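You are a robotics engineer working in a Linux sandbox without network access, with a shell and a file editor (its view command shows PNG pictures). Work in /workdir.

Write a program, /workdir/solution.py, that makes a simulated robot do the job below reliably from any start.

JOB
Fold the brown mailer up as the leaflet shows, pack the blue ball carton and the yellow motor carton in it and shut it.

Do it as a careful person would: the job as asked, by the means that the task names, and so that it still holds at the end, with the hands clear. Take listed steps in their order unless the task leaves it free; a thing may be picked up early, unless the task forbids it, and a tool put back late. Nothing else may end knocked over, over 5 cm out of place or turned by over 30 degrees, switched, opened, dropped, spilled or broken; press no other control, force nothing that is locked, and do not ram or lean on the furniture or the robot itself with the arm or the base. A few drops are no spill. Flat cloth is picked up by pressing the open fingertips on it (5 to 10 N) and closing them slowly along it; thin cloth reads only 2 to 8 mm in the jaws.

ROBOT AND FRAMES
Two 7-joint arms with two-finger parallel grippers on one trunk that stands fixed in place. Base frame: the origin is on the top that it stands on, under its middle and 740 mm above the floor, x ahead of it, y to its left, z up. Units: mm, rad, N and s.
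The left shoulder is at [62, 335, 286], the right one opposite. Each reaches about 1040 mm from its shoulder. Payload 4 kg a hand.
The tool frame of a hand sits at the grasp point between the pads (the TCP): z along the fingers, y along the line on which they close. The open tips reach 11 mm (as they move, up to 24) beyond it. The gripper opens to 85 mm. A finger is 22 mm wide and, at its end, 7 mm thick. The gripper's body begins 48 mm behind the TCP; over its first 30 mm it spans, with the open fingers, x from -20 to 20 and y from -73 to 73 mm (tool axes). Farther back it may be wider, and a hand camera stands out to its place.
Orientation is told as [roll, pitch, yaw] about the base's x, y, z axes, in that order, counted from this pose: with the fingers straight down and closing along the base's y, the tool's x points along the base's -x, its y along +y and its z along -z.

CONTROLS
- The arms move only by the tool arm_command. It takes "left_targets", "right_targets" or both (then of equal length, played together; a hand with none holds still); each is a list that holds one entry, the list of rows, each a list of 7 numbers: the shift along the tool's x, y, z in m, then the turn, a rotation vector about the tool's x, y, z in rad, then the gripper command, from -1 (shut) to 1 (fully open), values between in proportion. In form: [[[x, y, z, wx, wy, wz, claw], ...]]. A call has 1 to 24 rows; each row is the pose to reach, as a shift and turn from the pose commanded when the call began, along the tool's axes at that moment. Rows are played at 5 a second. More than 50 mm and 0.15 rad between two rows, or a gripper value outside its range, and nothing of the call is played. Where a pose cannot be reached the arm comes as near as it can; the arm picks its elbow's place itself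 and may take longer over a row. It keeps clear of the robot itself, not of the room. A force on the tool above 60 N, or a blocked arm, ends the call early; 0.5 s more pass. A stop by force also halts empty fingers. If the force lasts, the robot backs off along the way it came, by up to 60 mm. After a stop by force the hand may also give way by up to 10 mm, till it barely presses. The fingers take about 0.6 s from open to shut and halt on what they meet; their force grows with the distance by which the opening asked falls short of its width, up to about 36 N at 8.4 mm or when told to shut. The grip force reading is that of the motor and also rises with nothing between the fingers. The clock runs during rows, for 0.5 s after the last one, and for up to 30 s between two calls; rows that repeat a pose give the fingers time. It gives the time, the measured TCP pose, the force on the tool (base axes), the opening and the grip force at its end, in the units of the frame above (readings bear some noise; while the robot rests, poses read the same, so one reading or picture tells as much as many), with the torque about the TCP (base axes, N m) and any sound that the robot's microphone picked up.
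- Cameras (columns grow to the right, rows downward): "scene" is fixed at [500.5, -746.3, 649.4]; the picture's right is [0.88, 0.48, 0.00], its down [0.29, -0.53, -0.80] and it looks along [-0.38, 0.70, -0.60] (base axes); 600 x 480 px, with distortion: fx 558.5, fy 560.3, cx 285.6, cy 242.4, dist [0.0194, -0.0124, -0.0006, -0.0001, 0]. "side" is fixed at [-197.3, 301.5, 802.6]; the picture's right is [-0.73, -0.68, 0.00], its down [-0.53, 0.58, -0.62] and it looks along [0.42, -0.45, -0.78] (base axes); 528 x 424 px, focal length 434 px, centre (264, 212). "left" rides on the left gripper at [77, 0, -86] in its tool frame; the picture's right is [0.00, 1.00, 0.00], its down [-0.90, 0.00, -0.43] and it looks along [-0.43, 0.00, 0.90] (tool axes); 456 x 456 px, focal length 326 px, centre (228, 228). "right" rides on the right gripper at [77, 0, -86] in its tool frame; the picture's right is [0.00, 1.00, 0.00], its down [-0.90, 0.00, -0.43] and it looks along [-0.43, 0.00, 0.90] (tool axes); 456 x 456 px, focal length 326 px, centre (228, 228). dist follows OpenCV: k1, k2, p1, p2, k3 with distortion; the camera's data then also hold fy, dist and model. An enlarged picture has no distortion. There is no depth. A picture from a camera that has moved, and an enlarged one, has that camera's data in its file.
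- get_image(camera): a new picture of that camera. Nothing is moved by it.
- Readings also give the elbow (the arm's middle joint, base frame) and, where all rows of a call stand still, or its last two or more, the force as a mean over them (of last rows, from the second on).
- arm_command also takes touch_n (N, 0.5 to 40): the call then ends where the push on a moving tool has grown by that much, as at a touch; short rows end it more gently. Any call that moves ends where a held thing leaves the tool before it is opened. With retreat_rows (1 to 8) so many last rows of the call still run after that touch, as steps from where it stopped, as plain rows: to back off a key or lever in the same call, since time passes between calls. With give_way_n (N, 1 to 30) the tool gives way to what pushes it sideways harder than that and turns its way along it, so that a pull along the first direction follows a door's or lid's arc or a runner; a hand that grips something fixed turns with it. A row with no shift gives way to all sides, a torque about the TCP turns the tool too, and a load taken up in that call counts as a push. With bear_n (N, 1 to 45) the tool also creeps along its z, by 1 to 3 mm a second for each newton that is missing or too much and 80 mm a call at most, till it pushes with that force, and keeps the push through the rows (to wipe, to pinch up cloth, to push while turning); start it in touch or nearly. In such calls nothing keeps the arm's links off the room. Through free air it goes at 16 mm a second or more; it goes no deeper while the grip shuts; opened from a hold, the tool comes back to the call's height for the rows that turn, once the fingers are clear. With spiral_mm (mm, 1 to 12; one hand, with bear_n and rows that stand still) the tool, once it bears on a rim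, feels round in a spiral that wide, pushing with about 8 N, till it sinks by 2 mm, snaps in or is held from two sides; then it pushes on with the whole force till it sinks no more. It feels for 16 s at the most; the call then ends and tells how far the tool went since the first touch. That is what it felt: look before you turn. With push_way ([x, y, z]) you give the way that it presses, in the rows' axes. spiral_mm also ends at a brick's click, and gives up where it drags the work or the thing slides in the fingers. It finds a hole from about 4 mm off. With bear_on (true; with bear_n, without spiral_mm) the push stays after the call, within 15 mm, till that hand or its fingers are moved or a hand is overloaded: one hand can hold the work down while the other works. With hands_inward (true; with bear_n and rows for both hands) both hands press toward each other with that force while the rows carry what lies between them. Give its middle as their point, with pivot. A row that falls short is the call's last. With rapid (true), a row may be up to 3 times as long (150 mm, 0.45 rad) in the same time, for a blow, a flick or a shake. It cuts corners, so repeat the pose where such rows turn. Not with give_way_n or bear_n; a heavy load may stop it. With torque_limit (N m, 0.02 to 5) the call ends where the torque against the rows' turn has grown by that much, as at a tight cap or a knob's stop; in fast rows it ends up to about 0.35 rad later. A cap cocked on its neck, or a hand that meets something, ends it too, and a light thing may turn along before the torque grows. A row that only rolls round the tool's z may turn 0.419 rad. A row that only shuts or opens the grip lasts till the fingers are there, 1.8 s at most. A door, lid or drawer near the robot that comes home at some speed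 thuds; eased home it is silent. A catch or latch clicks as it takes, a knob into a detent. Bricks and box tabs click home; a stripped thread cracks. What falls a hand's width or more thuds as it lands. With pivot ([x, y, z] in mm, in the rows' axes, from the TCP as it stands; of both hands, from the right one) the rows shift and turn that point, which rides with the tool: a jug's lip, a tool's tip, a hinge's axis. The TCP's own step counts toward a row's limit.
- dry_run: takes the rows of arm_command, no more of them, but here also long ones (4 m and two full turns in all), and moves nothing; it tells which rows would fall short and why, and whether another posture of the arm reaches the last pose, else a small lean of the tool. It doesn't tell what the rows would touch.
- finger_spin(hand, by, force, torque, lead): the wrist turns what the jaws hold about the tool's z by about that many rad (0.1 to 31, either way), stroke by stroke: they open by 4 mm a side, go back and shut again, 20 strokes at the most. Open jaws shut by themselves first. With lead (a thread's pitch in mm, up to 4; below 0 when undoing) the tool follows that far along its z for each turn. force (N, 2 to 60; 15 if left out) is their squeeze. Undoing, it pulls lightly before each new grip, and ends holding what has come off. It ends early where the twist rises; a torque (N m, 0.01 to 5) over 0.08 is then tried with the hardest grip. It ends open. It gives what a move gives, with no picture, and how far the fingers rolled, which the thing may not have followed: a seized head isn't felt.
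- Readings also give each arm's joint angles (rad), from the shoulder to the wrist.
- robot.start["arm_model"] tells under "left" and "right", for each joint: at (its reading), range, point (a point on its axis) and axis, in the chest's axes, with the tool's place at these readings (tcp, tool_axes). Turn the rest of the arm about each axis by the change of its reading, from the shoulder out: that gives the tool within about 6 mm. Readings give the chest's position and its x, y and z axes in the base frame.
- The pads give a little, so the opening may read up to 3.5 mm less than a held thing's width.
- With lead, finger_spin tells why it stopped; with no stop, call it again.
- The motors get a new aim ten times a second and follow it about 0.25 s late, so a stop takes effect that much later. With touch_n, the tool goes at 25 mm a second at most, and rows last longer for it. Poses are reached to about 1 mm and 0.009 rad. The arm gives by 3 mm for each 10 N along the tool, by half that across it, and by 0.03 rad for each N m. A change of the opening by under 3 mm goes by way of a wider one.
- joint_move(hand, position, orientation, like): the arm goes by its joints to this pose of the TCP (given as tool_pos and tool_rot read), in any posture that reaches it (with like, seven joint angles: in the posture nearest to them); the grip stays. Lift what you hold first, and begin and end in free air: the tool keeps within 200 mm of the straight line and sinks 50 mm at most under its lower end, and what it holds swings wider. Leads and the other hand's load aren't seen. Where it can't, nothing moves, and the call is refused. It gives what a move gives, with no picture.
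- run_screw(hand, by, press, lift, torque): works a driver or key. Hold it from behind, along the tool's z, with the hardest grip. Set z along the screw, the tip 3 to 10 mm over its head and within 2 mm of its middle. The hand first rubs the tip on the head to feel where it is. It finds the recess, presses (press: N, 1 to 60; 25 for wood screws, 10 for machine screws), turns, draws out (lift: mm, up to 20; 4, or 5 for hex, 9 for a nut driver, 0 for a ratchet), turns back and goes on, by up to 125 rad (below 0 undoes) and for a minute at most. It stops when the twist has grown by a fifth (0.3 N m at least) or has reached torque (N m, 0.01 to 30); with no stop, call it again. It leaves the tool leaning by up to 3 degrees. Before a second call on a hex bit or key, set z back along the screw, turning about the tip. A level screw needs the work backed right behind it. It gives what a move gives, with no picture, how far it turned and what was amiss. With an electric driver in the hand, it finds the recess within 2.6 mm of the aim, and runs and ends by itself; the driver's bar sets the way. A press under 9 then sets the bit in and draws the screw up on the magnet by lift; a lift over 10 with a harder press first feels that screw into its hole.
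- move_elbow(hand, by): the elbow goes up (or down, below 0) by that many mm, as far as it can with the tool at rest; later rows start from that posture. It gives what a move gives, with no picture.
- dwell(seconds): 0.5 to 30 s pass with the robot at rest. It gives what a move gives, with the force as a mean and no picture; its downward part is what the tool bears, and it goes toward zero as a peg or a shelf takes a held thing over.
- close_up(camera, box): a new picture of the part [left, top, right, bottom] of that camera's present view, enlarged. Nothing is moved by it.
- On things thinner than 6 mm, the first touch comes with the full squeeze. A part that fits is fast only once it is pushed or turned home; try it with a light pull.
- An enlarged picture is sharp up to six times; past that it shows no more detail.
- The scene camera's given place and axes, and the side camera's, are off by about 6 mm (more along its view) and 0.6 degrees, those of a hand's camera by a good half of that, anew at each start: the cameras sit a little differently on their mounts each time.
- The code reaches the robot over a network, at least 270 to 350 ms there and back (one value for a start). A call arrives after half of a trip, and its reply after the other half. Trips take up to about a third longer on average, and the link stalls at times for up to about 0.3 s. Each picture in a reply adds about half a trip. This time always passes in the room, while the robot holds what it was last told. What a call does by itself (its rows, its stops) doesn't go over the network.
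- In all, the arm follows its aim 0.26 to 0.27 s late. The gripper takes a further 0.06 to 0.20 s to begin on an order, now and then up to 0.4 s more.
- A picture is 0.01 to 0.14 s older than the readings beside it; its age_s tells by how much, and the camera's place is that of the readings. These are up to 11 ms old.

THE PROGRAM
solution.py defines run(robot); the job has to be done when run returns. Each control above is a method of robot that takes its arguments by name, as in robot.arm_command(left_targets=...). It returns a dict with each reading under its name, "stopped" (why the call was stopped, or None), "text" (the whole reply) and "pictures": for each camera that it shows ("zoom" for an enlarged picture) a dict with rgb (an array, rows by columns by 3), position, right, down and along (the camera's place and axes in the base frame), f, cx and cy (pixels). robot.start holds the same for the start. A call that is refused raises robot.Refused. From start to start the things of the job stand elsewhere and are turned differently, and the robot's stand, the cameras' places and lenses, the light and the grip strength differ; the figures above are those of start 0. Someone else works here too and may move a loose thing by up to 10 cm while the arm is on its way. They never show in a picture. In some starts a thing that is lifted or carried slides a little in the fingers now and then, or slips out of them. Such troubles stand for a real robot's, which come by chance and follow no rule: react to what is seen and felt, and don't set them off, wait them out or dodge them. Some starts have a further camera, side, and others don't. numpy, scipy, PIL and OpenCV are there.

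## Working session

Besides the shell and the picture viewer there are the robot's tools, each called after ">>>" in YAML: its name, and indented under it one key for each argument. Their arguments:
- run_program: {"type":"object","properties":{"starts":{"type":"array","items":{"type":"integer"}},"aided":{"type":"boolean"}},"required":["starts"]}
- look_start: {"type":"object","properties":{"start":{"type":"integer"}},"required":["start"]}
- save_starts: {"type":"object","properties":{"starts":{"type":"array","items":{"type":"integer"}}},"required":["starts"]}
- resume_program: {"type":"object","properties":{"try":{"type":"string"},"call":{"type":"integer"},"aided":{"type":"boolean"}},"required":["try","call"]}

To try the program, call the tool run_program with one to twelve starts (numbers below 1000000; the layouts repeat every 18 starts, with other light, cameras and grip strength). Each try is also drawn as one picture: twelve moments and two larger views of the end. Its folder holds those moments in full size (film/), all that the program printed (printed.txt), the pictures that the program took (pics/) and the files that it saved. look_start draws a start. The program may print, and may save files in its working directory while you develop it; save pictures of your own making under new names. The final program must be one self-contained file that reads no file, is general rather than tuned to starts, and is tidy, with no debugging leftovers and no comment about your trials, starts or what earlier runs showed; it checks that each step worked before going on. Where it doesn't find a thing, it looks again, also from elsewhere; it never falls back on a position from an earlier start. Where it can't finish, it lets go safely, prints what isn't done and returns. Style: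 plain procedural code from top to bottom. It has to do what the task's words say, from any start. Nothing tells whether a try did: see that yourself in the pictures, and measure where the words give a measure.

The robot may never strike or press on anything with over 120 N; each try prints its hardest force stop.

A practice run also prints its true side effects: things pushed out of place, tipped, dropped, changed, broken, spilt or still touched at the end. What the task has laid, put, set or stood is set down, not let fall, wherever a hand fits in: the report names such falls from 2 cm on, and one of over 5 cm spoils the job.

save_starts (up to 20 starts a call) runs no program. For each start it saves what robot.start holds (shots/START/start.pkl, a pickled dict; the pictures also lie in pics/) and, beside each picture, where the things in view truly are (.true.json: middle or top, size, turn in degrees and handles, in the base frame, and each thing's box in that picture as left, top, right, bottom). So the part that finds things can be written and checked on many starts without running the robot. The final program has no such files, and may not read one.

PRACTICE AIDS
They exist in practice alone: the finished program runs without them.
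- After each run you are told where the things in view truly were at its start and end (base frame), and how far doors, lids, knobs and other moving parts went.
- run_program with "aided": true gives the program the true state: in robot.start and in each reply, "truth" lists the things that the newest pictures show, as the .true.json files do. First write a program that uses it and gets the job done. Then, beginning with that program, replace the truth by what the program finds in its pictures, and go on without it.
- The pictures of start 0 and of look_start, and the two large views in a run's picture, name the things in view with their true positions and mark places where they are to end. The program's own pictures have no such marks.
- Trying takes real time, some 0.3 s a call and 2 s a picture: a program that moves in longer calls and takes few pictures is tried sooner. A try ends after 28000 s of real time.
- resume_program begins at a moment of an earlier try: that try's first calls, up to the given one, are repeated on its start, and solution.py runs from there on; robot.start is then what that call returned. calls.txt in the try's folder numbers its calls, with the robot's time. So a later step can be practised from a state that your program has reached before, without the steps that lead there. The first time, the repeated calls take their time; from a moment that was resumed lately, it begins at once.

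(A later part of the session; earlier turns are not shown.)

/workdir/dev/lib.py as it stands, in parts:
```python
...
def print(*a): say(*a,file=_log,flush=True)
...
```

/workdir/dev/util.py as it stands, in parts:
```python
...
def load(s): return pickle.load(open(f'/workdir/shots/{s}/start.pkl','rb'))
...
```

```bash
cd /workdir && cat dev/aid.py dev/t3.py dev/fake.py dev/vl.py dev/sec.sh dev/build.sh; ls
```

```text
# ================================================================ development overlay
import pickle, time, sys, traceback
np.set_printoptions(suppress=True, precision=1, linewidth=220)
_log = open('log.txt', 'w'); _T = {}; _N = [0, time.time(), 0]; _call = call
def log(*a): print(*a, file=_log, flush=True)
_NAMES = {'front wall': 'front', 'back wall': 'back', 'lid': 'lid', 'tuck flap': 'flap'}
for _w, _s in (('right', 1), ('left', -1)):
    for _a, _b in (('front ear',) * 2, ('back ear',) * 2, ('outer wall', 'outer'), ('wall top', 'top'), ('inner wall', 'inner'), ('lid wing', 'wing')):
        _NAMES[f'{_w} {_a}'] = (_b, _s)
def _note(r):
    for t in r.get('truth') or []: _T[t['name'].replace('brown mailer ', '')] = t
def _short(k): return k if isinstance(k, str) else '+-'[k[1] < 0] + ''.join(w[0] for w in k[0].split())
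def true_folds(): return {k: _T[n]['now'] for n, k in _NAMES.items() if n in _T}
def true_place():
    t = _T.get('brown mailer'); return None if t is None else vec(*t['centre'][:2], t['yaw'])
def state():
    if 'brown mailer' not in _T: return ''
    t = _T['brown mailer']
    return ' '.join(f'{_short(k)}={a:.0f}' for k, a in true_folds().items() if abs(a) >= 2) + f' @{t["centre"][0]:.0f},{t["centre"][1]:.0f},{t["yaw"]:.0f}' + (f' tilt{t["tilt"]}' if t['tilt'] else '')
def call(control, **kw):
    try: r = _call(control, **kw)
    except S.robot.Refused as e:
        _N[0] += 1; log(f'#{_N[0]} REFUSED {control} {kw.get("hand")} {str(e)[:300]}'); raise
    _N[0] += 1; _note(r)
    h = kw.get('hand') or ('left' if 'left_targets' in kw else 'right' if 'right_targets' in kw else None)
    who = [f.name for f in traceback.extract_stack()[-7:-1] if f.name not in ('glide', 'work', '<module>', 'run', 'persist', '_persist')]
    line = f'#{_N[0]} {time.time()-_N[1]:.0f}/{S.readings["time_s"]:.0f} {control[:5]} {">".join(who[-3:])}'
    if h and hasattr(S, 'place'):
        p, R, _ = unplaced(measured(h)); M = frames(S.place)[1]
        line += f' {h[0]} tip{(p + R[:, 2] * tip_length(width(h))).round().astype(int)} F{M.T @ S.readings[h + "_contact_force"]} w{width(h)} q{np.array(S.readings[h + "_joint angles"])}'
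    extra = [l[:260] for l in r['text'].split('\n') if l and not l.startswith(('left_', 'right_', 'time_s', 'chest', 'left joints', 'right joints', 'stopped in'))]
    if control not in ('get_image', 'close_up'): log(line, state(), (r.get('stopped') or '')[:90], extra or '')
    return r
def keep(tag, views, **more):
    _N[2] += 1
    views = [{**vars(v), 'rgb': cv2.imencode('.png', v.rgb)[1]} for v in views]
    views = [{k: x for k, x in v.items() if k in ('name', 'rgb', 'eye', 'R', 'focal', 'centre', 'dist', 'balls')} for v in views]
    pickle.dump(dict(tag=tag, views=views, truth=dict(_T), true_folds=true_folds(), true_place=true_place(), n=_N[0],
                     readings={k: v for k, v in S.readings.items() if k not in ('pictures', 'truth', 'text')},
                     S={k: v for k, v in vars(S).items() if k not in ('robot', 'readings', 'views', 'room')}, **more), open(f'look{_N[2]:03}.pkl', 'wb'))
_choose = choose
def choose(ways, places):
    t = time.time(); plans = _choose(ways, places); p = plans[0]
    log(f'  choose {len(places)} {time.time()-t:.1f}s', p.place, 'side', p.side, f'margin {p.margin:.0f}', p.hand, p.key, {k: float(v) for k, v in p.swivel.items()})
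    return plans
def report(tag): print(f'#{_N[0]} t{S.readings["time_s"]:.0f} {tag}', end='; '); log('==', tag, f'rt={time.time()-_N[1]:.0f}', state())
_begin, _persist, _match, _look, _map, _find, _search, _back_off = begin, persist, match_mailer, look, map_bench, find_carton, search, back_off
CHEAT = True
def begin(robot): _note(robot.start); _begin(robot)
def persist(step, *a):
    try: _persist(step, *a)
    except Failed: raise
    except Exception:
        log(traceback.format_exc()); raise
    report(step.__name__)
def back_off():
    log('!! back_off', repr(sys.exc_info()[1])); _back_off()
def _errors(place, folds):
    tf = true_folds(); bad = {_short(k): f'{folds.get(k, 0):.0f}/{a:.0f}' for k, a in tf.items() if abs(folds.get(k, 0) - a) > 6}
    return wrap(place - true_place()), bad
def match_mailer(views, unsure):
    t = time.time(); keep(traceback.extract_stack()[-4].name, views, unsure=list(unsure)); r = _match(views, unsure)
    log(f'  look{_N[2]:03} {[v.name[:2] for v in views]} {r.good}/{r.count} doubt {r.doubt:.1f} {time.time()-t:.1f}s', *(_errors(r.place, r.folds) if _T else ()))
    return r
def look(unsure=(), quick=False):
    try: _look(unsure, quick)
    except Failed:
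        if not (_T and CHEAT): raise
        log('  MISS failed'); print('MISS', end='; '); S.place = true_place(); S.folds.update(true_folds())
    if _T and CHEAT:
        e, _ = _errors(S.place, S.folds); tf = true_folds()
        if apart(e, 0 * e) > 7 or any(abs(S.folds.get(k, 0) - tf.get(k, 0)) > 20 for k in unsure if k in tf):
            log('  MISS', e); print('MISS', end='; '); S.place = true_place(); S.folds.update(tf)
def map_bench(views):
    keep('survey', views); _map(views)
    log('  room', [(round(float(bearing(w))), round(float(o))) for w, o in S.edges], len(S.walls), [(b[2], b[1][-4:].round()) for b in S.blocks.values()], _errors(S.place, {}) if _T else S.place)
    log('  mounts', {k: v.round(1).tolist() for k, v in S.mounts.items()})
_CN = {'blue': 'blue ball carton', 'yellow': 'yellow motor carton'}
def search(views, kind):
    r = _search(views, kind)
    if kind in _CN and len(views) < 12: keep('carton', views, kind=kind)
    t = _T.get(_CN.get(kind, 'brown mailer'))
    log(f'  search {kind} look{_N[2]:03}', len(views), r and f'{r.place} {r.good}/{r.count} doubt {r.doubt:.1f}', t and (t['centre'], t['yaw'], t['tilt']))
    return r
"""Offline dry run of the planning: true places stand in for vision."""
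import sys,time,os; sys.path.insert(0,'/workdir/dev')
import fake
os.chdir('/tmp'); exec(open('/workdir/solution.py').read())
import util
def survey():
    S.place=true_place(); S.folds={}; ty=vec(*_T['blue ball carton']['centre'])
    for h in HANDS: pan(h)
    front={4:-45,6:-45,13:-45,11:180,15:180}.get(LAYOUT,0)
    off={0:362,1:380,2:363,3:375,4:330,5:365,6:373,7:355,8:360,9:320,10:405,11:130,12:360,13:350,14:365,15:130,16:420,17:410}[LAYOUT]
    w=heading(front+vec(0,90,180,270)); o=ty@w[1]+260
    S.edges=list(zip(w,[off,o,800-off,1260-o])); S.walls=S.edges[1:3]
    S.cartons={k:vec(*_T[n]['centre'][:2],_T[n]['yaw']) for k,n in _CN.items()}
    S.blocks={0:make_block(spots(grid((-65,65),(-85,85),[0]),(S.cartons['blue']+S.cartons['yellow'])/2),25)}
    if LAYOUT==11: S.blocks[1]=make_block(np.array([(290,150,0),(400,-265,0),(660,-330,0),(660,190,0)],float),270)
    elif LAYOUT==15: S.blocks[1]=make_block(np.array([(345,90,0),(345,-340,0),(660,-400,0),(660,150,0)],float),270)
    else: S.blocks[1]=make_block(spots(grid((-210,210),(0,250),[0]),vec(*(S.place[:2]+(off-S.place[:2]@w[0,:2]-450)*w[0,:2]),front+90)),270)
def look(unsure=(),quick=False): pass
def find_carton(name): return S.cartons[name]
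def fit(views,kind,place,*a): return SimpleNamespace(share=1,place=place)
def check_carton(*a): pass
_lock=lock_side
def lock_side(*a): _lock(*a); S.clicks+=2
_sd=set_down
def set_down(name,pick,place,most): S.carrier,S.cartons[name]=None,place; rise(pick.hand)
_arr=arrange
def arrange(ways):
    a=S.place; p=_arr(ways); print(f'[{p.margin:.0f}'+(f' @{S.place[0]:.0f},{S.place[1]:.0f},{wrap(S.place[2]):.0f}' if a is not S.place else '')+']',end=''); return p
def report(tag): print(tag[:7],end=' ')
JOB=(('s',survey),)+JOB[1:]
for LAYOUT in map(int,sys.argv[1:]):
    _T.clear(); _N[1]=time.time(); print(LAYOUT,end=' '); f=fake.Fake(LAYOUT,globals()); run(f); print('   ',round(f.t),round(time.time()-_N[1]))
"""A kinematic stand-in for the robot, to catch coding errors offline."""
import pickle, numpy as np
from scipy.spatial.transform import Rotation
class Fake:
    class Refused(Exception): pass
    def __init__(s, n, G):
        s.start = pickle.load(open(f'/workdir/shots/{n}/start.pkl', 'rb')); s.G = G; s.r = dict(s.start); s.t = 0
        import util; s.start['truth'] = list(util.truth(n).values()); s.cmd = {}
    def pose(s, h): return np.array(s.r[h + '_tool_pos'], float), Rotation.from_euler('xyz', s.r[h + '_tool_rot']).as_matrix() @ s.G['DOWN']
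    def put(s, h, p, R):
        s.r[h + '_tool_pos'] = list(p); s.r[h + '_tool_rot'] = list(Rotation.from_matrix(R @ s.G['DOWN']).as_euler('xyz'))
        q, e, _ = s.G['posture'](h, np.array(p), R, 0.0); s.r[h + '_elbow'] = list(e); s.r[h + '_joint angles'] = list(q)
    def out(s, dt, stopped=None):
        s.t += dt; s.r.update(time_s=s.t, text='', stopped=stopped); s.r.pop('truth', None); return dict(s.r)
    def joint_move(s, hand, position, orientation, like):
        s.put(hand, position, Rotation.from_euler('xyz', orientation).as_matrix() @ s.G['DOWN']); return s.out(3)
    def arm_command(s, **kw):
        for h in ('left', 'right'):
            if h + '_targets' in kw:
                rows = kw[h + '_targets'][0]; r = np.array(rows[-1]); p, R = s.pose(h)
                s.put(h, p + R @ r[:3] * 1000, R @ Rotation.from_rotvec(r[3:6]).as_matrix()); s.r[h + '_grip_width'] = max(2.8, (r[6] + 1) * 42.5)
        return s.out(len(rows) / 5 + 1.2, 'touch' if kw.get('touch_n') == 2 else None)
    def dwell(s, seconds): return s.out(seconds)
    def move_elbow(s, **kw): return s.out(2)
    def get_image(s, camera):
        p = dict(s.start['pictures'][camera])
        if camera in ('left', 'right'):
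            q, R = s.pose(camera); C = R @ s.G['EYE_AXES']; p.update(position=q + R @ s.G['EYE'], right=C[:, 0], down=C[:, 1], along=C[:, 2])
        return {**s.out(.5), 'pictures': {camera: p}}
import pickle, cv2, numpy as np, glob, os, sys, time
from types import SimpleNamespace
sys.path.insert(0, '/workdir/dev')
np.set_printoptions(suppress=True, precision=1, linewidth=200)
def tinted(v):
    light = np.log(cv2.GaussianBlur(v.rgb.astype(np.float32), (0, 0), 0.7) + 4); v.tint = light[..., :2] - light[..., 1:]; return v
def load_look(f):
    d = pickle.load(open(f, 'rb')); d['views'] = [tinted(SimpleNamespace(**{**v, 'rgb': cv2.imdecode(v['rgb'], 1)})) for v in d['views']]; return d
def sheet(ims, k=300, n=5, out='/tmp/a.png'):
    cells = []
    for im in ims:
        if im.ndim == 2: im = cv2.cvtColor(im, cv2.COLOR_GRAY2RGB)
        s = k / max(im.shape[:2]); im = cv2.resize(im, None, fx=s, fy=s, interpolation=cv2.INTER_AREA); c = np.zeros((k, k, 3), np.uint8); c[:im.shape[0], :im.shape[1]] = im[:k, :k]; cells.append(c)
    while len(cells) % n: cells.append(cells[0] * 0)
    cv2.imwrite(out, np.vstack([np.hstack(cells[i:i + n]) for i in range(0, len(cells), n)])[:, :, ::-1])
exec(''.join(open(f).read() for f in sorted(glob.glob('/workdir/src/*.py'))))
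def fresh():
    S.mounts = {n: np.zeros(8) for n in ('left', 'right', 'scene', 'side')}; S.casts = {n: np.zeros(2, np.float32) for n in S.mounts}; S.folds = {}; S.holder = None; S.locked = []
def from_start(n):
    import util
    st = util.load(n); fresh(); S.readings = st; S.aim = {h: (0, 0, 85.) for h in HANDS}; S.aim = {h: measured(h) for h in HANDS}
    views = [view_of(k, p) for k, p in st['pictures'].items()]
    for v in views: balance([v])
    return views, util.truth(n)
def tplace(t): return vec(*t['centre'][:2], t['yaw'])
def overlay(view, kind, place, folds, reach=4):
    im = view.rgb.copy(); sol = posed(kind, place, folds)
    for p in pixels(view, outline_in(view, kind, sol)[2]): cv2.circle(im, tuple(p.round().astype(int).tolist()), 1, (255, 0, 0), -1)
    for p in find_edges(view, kind, sol, reach)[1]: cv2.circle(im, tuple(p.round().astype(int).tolist()), 1, (0, 255, 0), -1)
    return im
#!/bin/sh
# sec.sh RUNDIR FROM TO [COLS] : compact log between call numbers
awk -v a=$2 -v b=$3 '/^#/{n=substr($1,2)+0} n>=a&&n<=b' /workdir/runs/$1/log.txt | sed -E 's/ q\[[^]]*\]//; s/arm_c //; s/ +/ /g; s/\[ /[/g; s/^(#[0-9]+) [0-9]+\/[0-9]+ /\1 /; s/stopped in row ([0-9]+) \([a-z ]+\): the force on the tool changed.*/TOUCH\1/; s/np.float64//g' | cut -c1-${4:-170}
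#!/bin/sh
cd /workdir; cat src/*.py "$@" > solution.py; python3 -m py_compile solution.py
__pycache__
dev
pics
runs
shots
solution.py
src
start0
```

```bash
cd /workdir && ls runs | tail -20; ls runs/035_start0 | head -40; dev/sec.sh 035_start0 1 175 200 | head -210
```

```text
024_start8
025_start8
026_start8
027_start8
028_start8
029_start8
030_start8
031_start8
032_start8
033_start8
034_start0
034_start11
034_start2
034_start6
035_start0
035_start1
035_start2
035_start4
035_start6
035_start9
calls.txt
film
film.png
log.txt
look001.pkl
look002.pkl
look003.pkl
look004.pkl
look005.pkl
look006.pkl
look007.pkl
look008.pkl
look009.pkl
look010.pkl
look011.pkl
look012.pkl
look013.pkl
look014.pkl
look015.pkl
look016.pkl
look017.pkl
look018.pkl
look019.pkl
look020.pkl
look021.pkl
look022.pkl
look023.pkl
look024.pkl
look025.pkl
look026.pkl
look027.pkl
look028.pkl
look029.pkl
look030.pkl
look031.pkl
look032.pkl
pics
printed.txt
solution.py
#5 joint survey>pan>swing_to r tip[108 21 369] F[-0.6 0.5 -0.1] w85.1 @229,-193,63 
#6 survey>pan r tip[107 20 369] F[-0. 0.2 -0.8] w85.1 @229,-193,63 
#8 survey>pan r tip[108 19 370] F[-0.8 1.4 -0.1] w85.1 @229,-193,63 
#10 survey>pan r tip[108 19 369] F[0.1 0.4 0.6] w85.1 @229,-193,63 
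#12 survey>pan r tip[107 20 370] F[-0.1 1.2 0. ] w85.1 @229,-193,63 
#14 survey>pan r tip[108 20 369] F[0.1 -0.7 0.2] w85.1 @229,-193,63 
#16 survey>pan r tip[107 20 368] F[0.9 -0.3 0.2] w85.1 @229,-193,63 
#20 joint survey>swing_to r tip[0 -164 318] F[1. 0.2 0.2] w85.1 @229,-193,63 
#21 joint survey>pan>swing_to l tip[35 74 370] F[0.2 -0.2 -0.3] w85.3 @229,-193,63 
#22 survey>pan l tip[36 72 369] F[0.2 0.8 0.9] w85.3 @229,-193,63 
#24 survey>pan l tip[36 72 368] F[0.4 -0.7 1. ] w85.3 @229,-193,63 
#26 survey>pan l tip[36 73 369] F[0.2 0. 0.2] w85.3 @229,-193,63 
#28 survey>pan l tip[37 73 369] F[-0.2 0.2 0.5] w85.3 @229,-193,63 
#30 survey>pan l tip[36 72 368] F[1.1 1.4 -0.2] w85.3 @229,-193,63 
#32 survey>pan l tip[36 72 369] F[0.2 0.1 -0.5] w85.3 @229,-193,63 
 search mailer look000 12 [228. -194.3 62.7] 1359/1531 doubt 0.2 ([229.0, -193.0, 2.0], 63.0, 0)
 room [(0, 365), (90, 434), (180, 422), (-90, 822)] 3 [(270, array([-300., -310., 410., 450.])), (270, array([-80., 200., 410., 360.])), (25, array([170., 250., -20., -70.]))] (array([0.1, -0.3, -0.2]
 mounts {'scene': [5.7, 0.7, -0.8, -0.1, -0.5, 0.0, 0.9, 0.3], 'right': [0.9, -0.2, -5.0, -0.0, 0.2, -0.2, -0.4, -1.5], 'left': [-3.4, -0.8, -3.8, -0.2, -0.4, -0.2, -0.3, 1.3], 'side': [1.1, 0.7, 0.7,
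 search blue look001 16 [103.7 120.3 2.2] 205/250 doubt 1.4 ([104.0, 119.0, 13.0], 3.0, 0)
 search yellow look001 16 [92.1 194. 190.1] 121/123 doubt 2.9 ([94.0, 195.0, 14.0], 12.0, 0)
== survey rt=72 @229,-193,63
 choose 1 0.1s [229.1 -193.3 62.8] side 0 margin 39 {'hold': 'left', 'work': 'right'} {'work': (30, 0), 'hold': (35, 1)} {'work': 0.0, 'hold': 20.0}
#36 joint enter>approach>swing_to l tip[42 21 290] F[0.2 0.1 -0.2] w85.3 @229,-193,63 
 look002 ['sc', 'si', 'le', 'ri'] 349/367 doubt 0.5 0.2s [0.5 -0.8 -0.2] {}
#41 raise_front>enter>approach l tip[42 18 26] F[0.5 -0.1 -0.5] w80.4 @229,-193,63 
#42 raise_front>bear_down l tip[41 20 18] F[0.5 -1.1 0.5] w80.4 @229,-193,63 TOUCH8
#43 raise_front>bear_down l tip[37 19 5] F[-1.8 -1.1 6.2] w82.8 @231,-185,63 
#44 joint enter>approach>swing_to r tip[30 -135 290] F[0.4 0.6 -0.3] w85.1 @231,-184,63 
#45 raise_front>enter>approach r tip[30 -137 8] F[-0.6 -0.8 0.2] w0.1 @231,-184,63 
#46 raise_front r tip[32 -114 28] F[-1.5 -12.2 1.5] w0.1 front=28 @230,-182,64 
#47 raise_front r tip[32 -86 56] F[-2.1 -9.4 9.8] w0.1 front=65 @230,-182,64 
#48 raise_front r tip[31 -108 9] F[0.3 -0.3 -0.1] w0.1 front=30 @230,-182,64 
#49 raise_front r tip[30 -22 27] F[-2.5 -5.1 7.5] w0.1 front=140 +fe=-8 -fe=-8 @230,-182,64 
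#50 dwell raise_front>wait front=141 +fe=-14 -fe=-14 @230,-182,64 
#51 raise_front r tip[30 -104 43] F[-0.8 -0.2 -0.4] w0.1 front=82 @230,-182,64 
#52 raise_front>rise r tip[28 -102 280] F[-0.8 0.3 0.4] w0.1 front=82 @230,-182,64 
#53 raise_front>let_go l tip[39 19 34] F[-0.1 0.4 0. ] w80.6 front=82 @230,-181,64 
#54 raise_front>let_go>rise l tip[36 23 270] F[0.4 -0.4 0.4] w80.6 front=82 @230,-181,64 
 look003 ['sc', 'si', 'le', 'ri'] 411/421 doubt 0.5 0.5s [-0.5 -1. -0.4] {}
== raise_front rt=179 front=82 @230,-181,64
 choose 1 0.1s [229.5 -182. 63.6] side 1 margin -63 {'work': 'left', 'hold': 'right', 'hold_side': 'right'} {'work': 25, 'hold': (48, 24, 1), 'hold_side': (30, 1)} {'work': 0.0, 'hold': 0.0, 'hold_sid
 choose 2425 1.5s [210. -170. -30.] side -1 margin 41 {'work': 'left', 'hold': 'right', 'hold_side': 'right'} {'work': 0, 'hold': (48, 24, 1), 'hold_side': (0, 1)} {'work': -20.0, 'hold': 0.0, 'hold_s
#59 joint park>travel>swing_to l tip[357 -40 327] F[-0. -0.8 0. ] w80.6 front=82 @230,-181,64 
#60 joint take_hold>approach>swing_to r tip[48 -54 278] F[0.2 -0.4 -0.2] w0.1 front=82 @230,-181,64 
 look004 ['sc', 'si', 'le', 'ri'] 372/383 doubt 0.4 0.2s [0.8 -0.8 -0.3] {}
#65 slide>take_hold>approach r tip[52 -51 77] F[0. 0.2 -0.5] w34.2 front=82 @230,-181,64 
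#66 slide>take_hold>pinch r tip[46 -57 28] F[0.2 0.2 -0.1] w34.2 front=82 @230,-181,64 
#67 slide>take_hold>pinch r tip[46 -57 27] F[0.8 -0. 0.9] w2.9 front=90 @234,-183,64 
#68 raise_back>arrange>slide r tip[-144 -93 27] F[-0.3 -0.1 2.1] w2.9 front=89 @274,-286,-60 
#69 raise_back>arrange>slide r tip[-54 -18 28] F[-0.2 0.5 0.4] w2.9 front=89 @216,-173,-30 
#70 raise_back>arrange>slide r tip[53 -54 27] F[0.2 -0.1 1.6] w2.9 front=90 @216,-173,-30 
 look005 ['sc', 'si', 'le'] 286/296 doubt 0.5 0.1s [1. -0.4 -0.4] {'front': '83/90'}
#74 raise_back r tip[66 -61 47] F[-2.4 2.6 9.3] w3.1 front=75 +o=3 +t=9 @234,-183,-30 tilt12 
#75 joint enter>approach>swing_to l tip[-35 321 290] F[-0.1 0.2 0. ] w80.6 front=75 +o=3 +t=9 @234,-183,-30 tilt12 
#76 raise_back>enter>approach l tip[-36 316 19] F[0.4 0.5 0.3] w0.2 front=76 +o=3 +t=9 @234,-183,-31 tilt12 
#77 raise_back l tip[-34 260 10] F[-0.5 1.9 -0.8] w0.2 front=76 +o=3 +t=8 @234,-184,-30 tilt12 
#78 raise_back r tip[51 -58 30] F[0.4 1. 5.2] w3.1 front=89 back=2 lid=2 @222,-177,-30 tilt5 
#79 raise_back>let_go>set_grip r tip[51 -58 30] F[0.1 -0.4 0.7] w29.9 front=82 back=2 lid=2 @222,-177,-30 tilt5 
#80 raise_back>let_go r tip[51 -59 77] F[-0.7 0.2 0.5] w29.9 front=82 back=2 lid=2 @222,-178,-30 tilt5 
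#81 raise_back>let_go>rise r tip[48 -62 278] F[0.7 -0.1 0.8] w29.9 front=82 back=2 lid=2 @222,-178,-30 tilt5 
#82 joint raise_back>approach>swing_to r tip[146 -10 280] F[-0.3 -0.1 -0.1] w29.9 front=82 back=2 lid=2 @222,-178,-30 tilt5 
#83 raise_back>approach r tip[145 -10 12] F[0.5 0.5 -1.3] w0.0 front=82 back=2 lid=2 @222,-178,-30 tilt5 
#84 raise_back>bear_down r tip[146 -9 6] F[0.3 -0.3 0.7] w0.0 front=82 back=5 lid=4 @222,-179,-30 tilt1 TOUCH7
#85 raise_back>bear_down r tip[146 -9 3] F[-0.6 -2.4 23.1] w0.0 front=82 back=6 lid=5 @221,-179,-30 tilt2 
#86 raise_back l tip[2 101 167] F[0.3 -0.1 -0.6] w0.2 front=82 back=71 lid=10 flap=2 @221,-179,-30 tilt1 
#87 raise_back l tip[21 23 27] F[-4.9 9.1 10.3] w0.2 front=82 back=140 flap=2 +be=-5 +w=-6 -be=-4 @221,-179,-29 
#88 dwell raise_back>wait front=82 back=142 flap=2 +be=-13 +w=-6 -be=-13 @221,-179,-29 
#89 raise_back l tip[21 143 43] F[0.8 -0.5 0.1] w0.2 front=82 back=133 +w=-4 @221,-179,-29 
#90 raise_back>rise l tip[22 143 283] F[-0.3 0.7 0.2] w0.2 front=82 back=133 +w=-3 @221,-179,-29 
#91 raise_back>let_go r tip[146 -10 42] F[0.6 -0.8 -0.3] w0.0 front=81 back=82 +w=-5 @214,-181,-32 
#92 raise_back>let_go>rise r tip[143 -11 268] F[0.3 1.3 -0.6] w0.0 front=81 back=82 +w=-5 @214,-181,-32 
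 look006 ['sc', 'si', 'le', 'ri'] 447/466 doubt 0.4 0.9s [-0. -1. -0.] {}
== raise_back rt=323 front=81 back=82 +w=-5 @214,-181,-32
 choose 1 0.0s [214. -182. -32.] side 1 margin 33 {'work': 'right', 'hold': 'left'} {'work': 0, 'hold': (-58, -10, 1)} {'work': 20.0, 'hold': 20.0}
#97 joint park>travel>swing_to r tip[358 -301 316] F[-0.5 -0.8 0.7] w0.0 front=81 back=82 +w=-5 @214,-181,-32 
#98 joint take_hold>approach>swing_to l tip[-57 -54 276] F[0. -0.4 -0.6] w0.2 front=81 back=82 +w=-5 @214,-181,-32 
 look007 ['sc', 'si', 'le', 'ri'] 312/330 doubt 0.6 0.3s [0.1 -1.1 -0.2] {}
#103 hold_front>take_hold>approach l tip[-61 -54 77] F[-0.7 -0.6 0.7] w33.9 front=81 back=82 +w=-5 @214,-181,-32 
#104 hold_front>take_hold>pinch l tip[-59 -55 29] F[0.5 -0.2 0.7] w33.9 front=81 back=82 +w=-5 @214,-181,-32 
#105 hold_front>take_hold>pinch l tip[-57 -55 28] F[-0.3 -0.4 0.3] w2.9 front=90 back=80 +w=-5 @213,-183,-32 
#106 joint enter>approach>swing_to r tip[191 85 281] F[0.8 0.3 1.2] w0.0 front=90 back=78 +w=-5 @213,-182,-32 
#107 fold_ears>enter>approach r tip[194 84 23] F[0.1 -0.3 0.2] w0.0 front=90 back=78 +w=-5 @213,-182,-32 
#108 fold_ears>sweep r tip[130 84 21] F[0.6 0.2 0. ] w0.0 front=90 back=77 +w=-5 @213,-182,-32 
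#109 fold_ears>sweep r tip[65 34 19] F[-0.3 -0.6 0.7] w0.0 front=90 back=75 +be=148 +w=-5 @213,-181,-32 
#110 dwell fold_ears>sweep>wait front=90 back=72 +be=147 +w=-5 @213,-181,-32 
#111 fold_ears>sweep r tip[176 19 21] F[0.9 0. -0.7] w0.0 front=90 back=72 +be=83 +w=-5 @213,-182,-32 
#112 fold_ears>sweep r tip[132 -86 19] F[0.4 -0.1 -0.7] w0.0 front=90 back=72 +be=83 +w=-5 @213,-182,-32 
#113 fold_ears>sweep r tip[72 -29 18] F[0.8 0.5 0.4] w0.0 front=90 back=73 +fe=144 +be=83 +w=-5 @213,-182,-32 
#114 dwell fold_ears>sweep>wait front=90 back=73 +fe=144 +be=83 +w=-5 @213,-182,-32 
#115 fold_ears>sweep r tip[180 -24 20] F[-0.8 -0.3 -0.3] w0.0 front=90 back=73 +fe=81 +be=83 +w=-5 @213,-182,-32 
#116 fold_ears>rise r tip[177 -21 279] F[-0.1 -0.1 0.2] w0.0 front=90 back=73 +fe=81 +be=83 +w=-5 @213,-182,-32 
 look008 ['sc', 'si', 'ri'] 300/317 doubt 0.6 0.6s [-0.1 0. -0. ] {}
== fold_ears rt=407 front=90 back=73 +fe=81 +be=83 +w=-5 @213,-182,-32
 choose 1 0.0s [212.9 -182. -32. ] side -1 margin -69 {'work': 'right', 'hold': 'left'} {'work': 0, 'hold': (58, 10, 1)} {'work': 0.0, 'hold': 0.0}
 choose 2704 0.3s [240. -170. 120.] side -1 margin 45 {'work': 'right', 'hold': 'left'} {'work': 0, 'hold': (58, 10, -1)} {'work': 0.0, 'hold': 0.0}
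#120 joint park>travel>swing_to r tip[203 -48 316] F[-0.3 0.7 0.4] w0.0 front=90 back=73 +fe=81 +be=83 +w=-5 @213,-182,-32 
#121 take_hold>let_go>set_grip l tip[-57 -54 29] F[-0.5 0.4 -0.4] w29.9 front=82 back=73 +fe=81 +be=83 +w=-5 @213,-182,-32 
#122 slide>take_hold>let_go l tip[-55 -53 78] F[1. -0.2 0. ] w29.9 front=82 back=73 +fe=81 +be=83 +w=-5 @213,-182,-32 
#123 take_hold>let_go>rise l tip[-57 -54 281] F[0.3 0.2 0.8] w29.9 front=82 back=73 +fe=81 +be=83 +w=-5 @213,-182,-32 
#124 joint take_hold>approach>swing_to l tip[31 -54 276] F[0.3 0.5 -0.2] w29.9 front=82 back=73 +fe=81 +be=83 +w=-5 @213,-182,-32 
 look009 ['sc', 'si', 'le', 'ri'] 412/429 doubt 0.4 0.2s [0.2 -0.5 -0. ] {}
#129 slide>take_hold>approach l tip[30 -56 79] F[-0.4 0.6 -0.4] w33.8 front=82 back=73 +fe=81 +be=83 +w=-5 @213,-182,-32 
#130 slide>take_hold>pinch l tip[27 -53 28] F[0. -0.6 0.6] w33.8 front=82 back=73 +fe=81 +be=83 +w=-5 @213,-182,-32 
#131 slide>take_hold>pinch l tip[27 -54 27] F[-0.2 -0. 1.1] w2.6 front=90 back=72 +fe=81 +be=83 +w=-5 @213,-182,-32 
#132 fold_ears>arrange>slide l tip[65 29 28] F[0.3 0.2 0.4] w2.6 front=89 back=72 +fe=81 +be=83 +w=-5 @227,-172,44 tilt1 
#133 fold_ears>arrange>slide l tip[74 14 28] F[0.4 -0.1 0.1] w2.6 front=89 back=72 +fe=81 +be=83 +w=-5 @237,-165,120 
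#134 move_ arrange>slide>raise_elbow l tip[33 -53 28] F[-0.3 0.7 0.2] w2.6 front=90 back=72 +fe=81 +be=83 +w=-5 @236,-165,120 ['left hand out of reach, approached as far as the arm can: row 1']
#135 fold_ears>arrange>slide l tip[33 -55 27] F[0.8 -0.8 2.7] w2.6 front=90 back=72 +fe=81 +be=83 +w=-5 @237,-165,120 
 look010 ['sc', 'si', 'ri'] 283/307 doubt 0.5 0.4s [0.6 -1.2 0.1] {}
#139 take_hold>let_go>set_grip l tip[28 -54 27] F[0.6 0.4 0.4] w30.0 front=82 back=72 +fe=81 +be=82 +w=-5 @237,-165,120 
#140 hold_front>take_hold>let_go l tip[29 -55 77] F[-0.1 -0.6 0.2] w30.0 front=82 back=72 +fe=81 +be=82 +w=-5 @237,-165,120 
#141 take_hold>let_go>rise l tip[25 -54 278] F[1.2 0.5 0.1] w30.0 front=82 back=72 +fe=81 +be=82 +w=-5 @237,-165,120 
#142 joint take_hold>approach>swing_to l tip[58 -54 277] F[0.9 -0.9 0.7] w30.0 front=82 back=72 +fe=81 +be=82 +w=-5 @237,-165,120 
 look011 ['sc', 'si', 'le', 'ri'] 409/416 doubt 0.4 0.2s [1. -1. 0.] {}
#147 hold_front>take_hold>approach l tip[56 -51 77] F[0.1 0.5 0. ] w34.2 front=82 back=72 +fe=81 +be=82 +w=-5 @237,-165,120 
#148 hold_front>take_hold>pinch l tip[61 -58 28] F[-0.3 0.7 0.6] w34.2 front=82 back=72 +fe=81 +be=82 +w=-5 @237,-165,120 
#149 hold_front>take_hold>pinch l tip[60 -58 28] F[-0.1 0.3 0.8] w2.7 front=90 back=72 +fe=81 +be=82 +w=-5 @241,-163,120 
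#150 joint enter>approach>swing_to r tip[-192 85 281] F[0. 0.2 0.2] w0.0 front=90 back=72 +fe=81 +be=82 +w=-5 @241,-163,120 
#151 fold_ears>enter>approach r tip[-192 87 19] F[0.3 -0.1 1.1] w0.0 front=90 back=72 +fe=81 +be=82 +w=-5 @241,-163,120 
#152 fold_ears>sweep r tip[-130 81 22] F[-0.4 0.5 0.1] w0.0 front=90 back=73 +fe=81 +be=82 +w=-5 @241,-163,120 
#153 fold_ears>sweep r tip[-67 33 24] F[-0.7 -0.9 0.9] w0.0 front=90 back=74 +fe=81 +be=82 +w=-5 -be=145 @239,-162,119 
#154 dwell fold_ears>sweep>wait front=90 back=71 +fe=81 +be=82 +w=-5 -be=144 @239,-162,120 
#155 fold_ears>sweep r tip[-178 15 23] F[-0.6 0.8 0. ] w0.0 front=90 back=71 +fe=81 +be=82 +w=-5 -be=81 @240,-163,120 
#156 fold_ears>sweep r tip[-130 -86 24] F[0. 0.2 -0.5] w0.0 front=90 back=71 +fe=81 +be=82 +w=-5 -be=81 @240,-163,120 
#157 fold_ears>sweep r tip[-72 -31 22] F[-1.5 1. -0.5] w0.0 front=90 back=72 +fe=81 +be=82 +w=-5 -fe=142 -be=81 @241,-162,120 
#158 dwell fold_ears>sweep>wait front=90 back=72 +fe=81 +be=82 +w=-5 -fe=143 -be=81 @241,-162,120 
#159 fold_ears>sweep r tip[-180 -22 24] F[-0.3 -0.3 0. ] w0.0 front=90 back=72 +fe=81 +be=82 +w=-5 -fe=80 -be=81 @240,-163,120 
#160 fold_ears>rise r tip[-178 -25 285] F[0.1 0.1 -0.6] w0.0 front=90 back=72 +fe=81 +be=82 +w=-5 -fe=80 -be=81 @240,-163,120 
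 look012 ['sc', 'si', 'ri'] 286/295 doubt 0.7 0.7s [-0.2 0.6 0.1] {}
== fold_ears rt=555 front=90 back=72 +fe=81 +be=82 +w=-5 -fe=80 -be=81 @240,-163,120
 choose 1 0.1s [239.8 -162.4 120.1] side 1 margin -41 {'work': 'right', 'hold': 'left', 'nudge': 'right'} {'work': 0, 'nudge': 55, 'hold': (-58, -10, 1)} {'work': 20.0, 'nudge': 0.0, 'hold': 0.0}
 choose 2799 1.0s [270. -170. 150.] side -1 margin 45 {'work': 'right', 'hold': 'left', 'nudge': 'right'} {'work': 0, 'nudge': 55, 'hold': (58, 10, -1)} {'work': 0.0, 'nudge': 0.0, 'hold': 0.0}
#164 roll_side>arrange>slide l tip[58 -44 30] F[-0. 0.1 0.2] w2.9 front=89 back=73 +fe=81 +be=82 +w=-5 -fe=80 -be=81 @273,-167,150 tilt1 
#165 roll_side>arrange>slide l tip[58 -58 29] F[-0.4 -0.3 -1.2] w2.9 front=89 back=73 +fe=81 +be=82 +w=-5 -fe=80 -be=81 @273,-167,150 tilt1 
 look013 ['sc', 'si', 'ri'] 223/236 doubt 0.8 0.2s [-0.7 0.3 0.1] {}
#169 joint enter>approach>swing_to r tip[-37 108 281] F[0.2 -0.7 0.9] w0.0 front=89 back=73 +fe=81 +be=82 +w=-5 -fe=80 -be=81 @273,-167,150 
#170 roll_side>enter>approach r tip[-41 109 44] F[-3.6 8.7 12.2] w0.0 front=92 back=43 lid=-57 flap=82 +fe=81 +be=82 +w=-5 -fe=80 -be=81 @279,-158,152 
#171 roll_side r tip[-37 56 54] F[-8. 5.1 37.2] w0.0 front=92 back=93 lid=-128 flap=40 +fe=81 +be=82 +w=-5 -fe=80 -be=81 @279,-156,152 
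#172 roll_side r tip[-34 67 47] F[-0.1 2. 21.1] w0.0 front=92 back=93 lid=-128 flap=40 +fe=81 +be=82 +w=-5 -fe=80 -be=80 @278,-157,152 
#173 roll_side r tip[-34 104 40] F[0.5 1.3 4.3] w0.0 front=90 back=77 lid=-112 flap=40 +fe=81 +be=82 +w=-5 -fe=80 -be=80 @275,-165,151 
#174 enter>approach>rise r tip[-33 106 277] F[0.1 0. -0.3] w0.0 front=89 back=64 lid=-85 flap=40 +fe=81 +be=82 +w=-5 -fe=80 -be=80 @273,-167,150 tilt1 
#175 joint enter>approach>swing_to r tip[-244 -8 278] F[-1.4 -0.9 -0.8] w0.0 front=89 back=62 lid=-82 flap=40 +fe=81 +be=82 +w=-5 -fe=80 -be=80 @273,-167,150 tilt1 
```

View /workdir/start0/pics/000_scene.png

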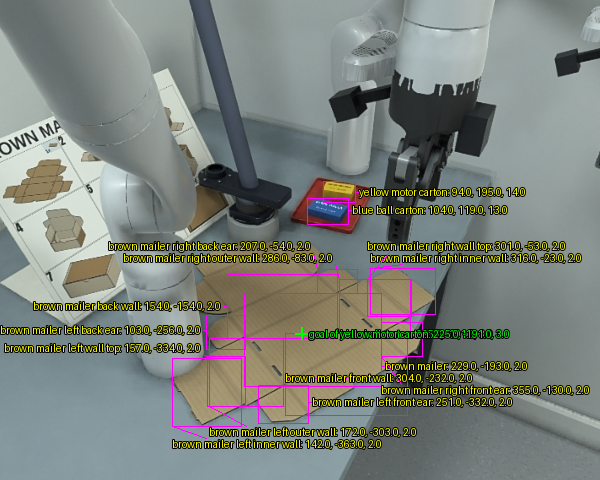

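```bash
cd /workdir && grep -n -B3 -A3 -i "back_off\|blocked\|REFUSED" runs/035_start4/log.txt | cut -c1-330 | head -70; cat runs/035_start4/printed.txt
```

```text
38-#53 163/130 arm_c raise_front>let_go l tip[-41  21  36] F[-0.2  0.4  0.3] w80.7 q[ 1.8  0.6  0.5  2.3  0.6 -0.2 -1.8]  @216,-72,72  
39-#54 165/132 arm_c raise_front>let_go>rise l tip[-39  18 274] F[-1.7  0.5 -0.7] w80.7 q[ 1.3  0.1 -0.1  1.9  0.3  0.7 -1.3]  @216,-72,72  
40-  look003 ['sc', 'si', 'le', 'ri'] 441/450 doubt 0.4 0.6s [0.9 0.1 0.2] {}
41:!! back_off Failed('a fold has sprung back')
42-  look004 ['sc', 'si', 'le', 'ri'] 445/454 doubt 0.4 5.3s [0.9 0.1 0.2] {}
43-  choose 1 0.1s [216.9 -71.9  72.2] side 0 margin 23 {'hold': 'left', 'work': 'right'} {'work': (30, 0), 'hold': (-35, -1)} {'work': 0.0, 'hold': 0.0}
44-#63 185/142 joint enter>approach>swing_to l tip[-42  20 288] F[-0.9  0.  -0.3] w80.7 q[ 1.4  0.1 -0.   1.9  0.3  0.8 -1.3]  @216,-72,72  
--
58-#80 255/187 arm_c raise_front>let_go l tip[-42  20  35] F[-0.3  0.  -0.5] w80.2 q[ 1.8  0.7  0.5  2.3  0.7 -0.1 -1.9]  @208,-80,73  
59-#81 257/189 arm_c raise_front>let_go>rise l tip[-38  18 271] F[ 0.9 -0.5 -1.1] w80.2 q[ 1.3  0.1 -0.1  1.9  0.3  0.7 -1.4]  @208,-80,73  
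60-  look006 ['sc', 'si', 'le', 'ri'] 444/457 doubt 0.4 0.5s [ 0.2  0.1 -0.1] {}
61:!! back_off Failed('a fold has sprung back')
62-  look007 ['sc', 'si', 'le', 'ri'] 444/457 doubt 0.4 2.6s [ 0.3  0.1 -0. ] {}
63-  choose 1 0.0s [208.3 -79.9  73. ] side 0 margin 17 {'hold': 'left', 'work': 'right'} {'work': (30, 0), 'hold': (35, -1)} {'work': 0.0, 'hold': 20.0}
64-#90 274/200 joint enter>approach>swing_to l tip[ 42  20 288] F[-0.4 -0.2  0.8] w80.2 q[ 0.9  0.4 -0.8  1.6  0.7  1.5 -1.6]  @208,-80,73  
--
78-#107 339/243 arm_c raise_front>let_go l tip[41 19 34] F[-0.2  0.9 -0.3] w80.2 q[ 1.1  0.8 -0.6  2.   1.1  1.  -2.1]  @207,-68,73  
79-#108 341/245 arm_c raise_front>let_go>rise l tip[ 38  24 271] F[-0.2 -0.2 -0.2] w80.2 q[ 1.   0.4 -0.8  1.7  0.7  1.5 -1.6]  @207,-68,73  
80-  look009 ['sc', 'si', 'le', 'ri'] 460/470 doubt 0.4 0.7s [0.9 0.2 0.4] {}
81:!! back_off Failed('a fold has sprung back')
82-  look010 ['sc', 'si', 'le', 'ri'] 460/471 doubt 0.4 4.1s [0.9 0.2 0.4] {}
83-  choose 1 0.1s [207.9 -67.8  73.4] side 0 margin 17 {'hold': 'right', 'work': 'left'} {'work': (30, 0), 'hold': (35, -1)} {'work': 0.0, 'hold': 0.0}
84-#117 364/260 joint park>travel>swing_to l tip[269 -36 328] F[0.9 0.2 0.9] w80.2 q[ 0.4 -0.  -0.1  1.8 -0.   1.4  0. ]  @207,-68,73  
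--
86-  look011 ['sc', 'si', 'le', 'ri'] 404/425 doubt 0.3 0.6s [1.4 0.2 0.4] {}
87-#123 376/270 arm_c raise_front>enter>approach r tip[42 21 27] F[ 0.3 -1.   0.3] w81.0 q[ 2.1  0.7  0.8  2.5  1.1 -0.1 -2.9]  @207,-68,73  
88-#124 379/274 arm_c raise_front>bear_down r tip[41 19 18] F[-0.   0.1  0.2] w81.0 q[ 2.   0.7  0.7  2.5  0.6 -0.1 -2.4]  @207,-68,73 stopped in row 8 (right hand): the force on the tool changed by as much as was asked; the  
89:#125 383/276 arm_c raise_front>bear_down r tip[39 18 11] F[-0.   0.4  2.6] w81.4 q[ 2.   0.8  0.7  2.5  0.4 -0.1 -2.2]  @208,-63,74 stopped in row 3 (right hand): the arm was blocked (hand on something outside); the comman ["right hand out of reach, approached as far as the arm can: row 3 (row 3: the arm would meet the robot'
90:!! back_off Failed('the right hand did not get through (stopped in row 3 (right hand): the arm was blocked (hand on something outside); the commanded pose is now the measured one)')
91:#126 384/277 arm_c back_off>back_off>set_grip r tip[39 19 13] F[1.4 1.  3.8] w85.7 q[ 2.   0.8  0.7  2.5  0.4 -0.1 -2.2]  @207,-64,74  ['stops so far: 1']
92:#127 387/279 arm_c back_off>back_off r tip[27 35 58] F[-0.4  0.8 -0.1] w85.2 q[ 2.1  0.6  0.7  2.5  0.4  0.1 -2.2]  @207,-64,74  ['stops so far: 1']
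93:#128 388/281 arm_c back_off>back_off>rise r tip[ 25  35 290] F[ 0.1 -0.2 -0.5] w85.2 q[ 2.4 -0.1  0.7  2.1  0.6  1.1 -2.2]  @207,-64,74  ['stops so far: 1']
94-  look012 ['sc', 'si', 'le', 'ri'] 436/453 doubt 0.3 3.9s [ 1.7  0.1 -0.3] {}
95-  choose 1 0.1s [208.7 -63.9  73.7] side 0 margin 15 {'hold': 'right', 'work': 'left'} {'work': (30, 0), 'hold': (35, -1)} {'work': 0.0, 'hold': 0.0}
96-#133 402/291 joint enter>approach>swing_to r tip[ 41  20 290] F[-0.4 -0.   0. ] w85.2 q[ 1.6 -0.   0.   2.   0.5  1.  -2.1]  @207,-64,74  ['stops so far: 1']
--
98-#138 408/296 arm_c raise_front>enter>approach r tip[42 16 27] F[-0.4 -0.5 -0.6] w80.4 q[ 2.1  0.7  0.8  2.5  1.1 -0.2 -2.8]  @207,-64,74  ['stops so far: 1']
99-#139 410/298 arm_c raise_front>bear_down r tip[41 22 18] F[0.8 0.  1.2] w80.4 q[ 2.1  0.8  0.8  2.5  0.7 -0.1 -2.6]  @207,-64,74 stopped in row 8 (right hand): the force on the tool changed by as much as was asked; the  ['stops so far: 1']
100-#140 414/300 arm_c raise_front>bear_down r tip[39 23 10] F[-1.9 -0.9  4.3] w82.3 q[ 2.   0.8  0.7  2.5  0.5 -0.1 -2.4]  @207,-59,74  ["right hand out of reach, approached as far as the arm can: row 2 (row 2: the arm would meet the robot's body; short by 0.0 mm and 0.0 rad)", 'stops so far: 1']
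101:#141 417/302 joint enter>approach>swing_to l tip[264 -39 328] F[ 0.4  0.  -0.1] w80.2 q[ 0.4 -0.  -0.1  1.8 -0.   1.4  0. ]  @203,-47,75 stopped (right hand): the arm was blocked (forearm on the robot's body); the commanded pos ['the right forearm leant on something, up to 84 N', 'hardest press of base, trunk or arm so far: 
102:!! back_off Failed("the left arm was stopped on its way (stopped (right hand): the arm was blocked (forearm on the robot's body); the commanded pose is now the measured one)")
103:#142 419/304 arm_c back_off>back_off>set_grip r tip[48 32  8] F[2.5 1.1 6.6] w84.1 q[ 2.   0.8  0.7  2.5  0.5 -0.2 -2.4]  @203,-48,74  ['hardest press of base, trunk or arm so far: 83 N', 'stops so far: 2']
104:#143 421/306 arm_c back_off>back_off r tip[34 47 51] F[-0.7 -0.5 -0.1] w85.2 q[ 2.1  0.6  0.7  2.5  0.5  0.  -2.4]  @202,-51,74  ['hardest press of base, trunk or arm so far: 83 N', 'stops so far: 2']
105:#144 422/308 arm_c back_off>back_off>rise r tip[ 35  48 292] F[-0.1  0.1  0.2] w85.2 q[ 2.3 -0.1  0.6  2.1  0.5  1.1 -2.2]  @202,-51,74  ['hardest press of base, trunk or arm so far: 83 N', 'stops so far: 2']
#35 t65 survey; Trying again, since a fold has sprung back.
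Trying again, since a fold has sprung back.
Trying again, since a fold has sprung back.
Trying again, since the right hand did not get through (stopped in row 3 (right hand): the arm was blocked (hand on something outside); the commanded pose is now the measured one).
Stopped, since the left arm was stopped on its way (stopped (right hand): the arm was blocked (forearm on the robot's body); the commanded pose is now the measured one). Not done: raising the front wall, raising the back wall, folding in the first two ears, folding in the other two ears, locking the first side wall, locking the other side wall, packing the blue carton, packing the yellow carton, folding the first wing, folding the other wing, shutting the lid.
```

```bash
cd /workdir && python3 - <<'E'
import pickle,numpy as np
s=pickle.load(open('shots/0/start.pkl','rb'))
np.set_printoptions(suppress=True,precision=2)
m=s['arm_model']['right']
print(m if len(str(m))<1800 else str(m)[:1800])
E
ls runs/035_start4/film
```

```text
{'at': [2.08776, -0.5592, 1.27845, 1.78757, 0.53337, 1.53711, 2.26404], 'range': [[-3.05433, 3.05433], [-2.19911, 2.19911], [-3.05433, 3.05433], [0.03491, 2.53073], [-3.05433, 3.05433], [-2.04204, 2.04204], [-3.05433, 3.05433]], 'point': [[60.0, -330.0, -128.3], [64.7, -327.3, 0.0], [125.4, -421.2, 178.4], [176.4, -514.6, 360.0], [305.3, -350.8, 356.3], [372.9, -269.3, 352.8], [372.8, -269.1, 185.3]], 'axis': [[0.0, 0.0, 1.0], [-0.8693, -0.4942, 0.0], [-0.2622, 0.4611, -0.8477], [-0.6517, 0.5633, 0.508], [-0.6387, -0.7688, 0.0331], [-0.7692, 0.639, -0.0002], [-0.0005, -0.0003, 1.0]], 'slides': [False, False, False, False, False, False, False], 'tcp': [372.9, -269.0, 43.3], 'tool_axes': [[-1.0, 0.0, -0.0005], [0.0, 1.0, 0.0003], [0.0005, 0.0003, -1.0]]}
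00_0s.png
01_17s.png
02_47s.png
03_66s.png
04_97s.png
05_130s.png
06_151s.png
07_189s.png
08_213s.png
09_246s.png
10_279s.png
11_308s.png
```

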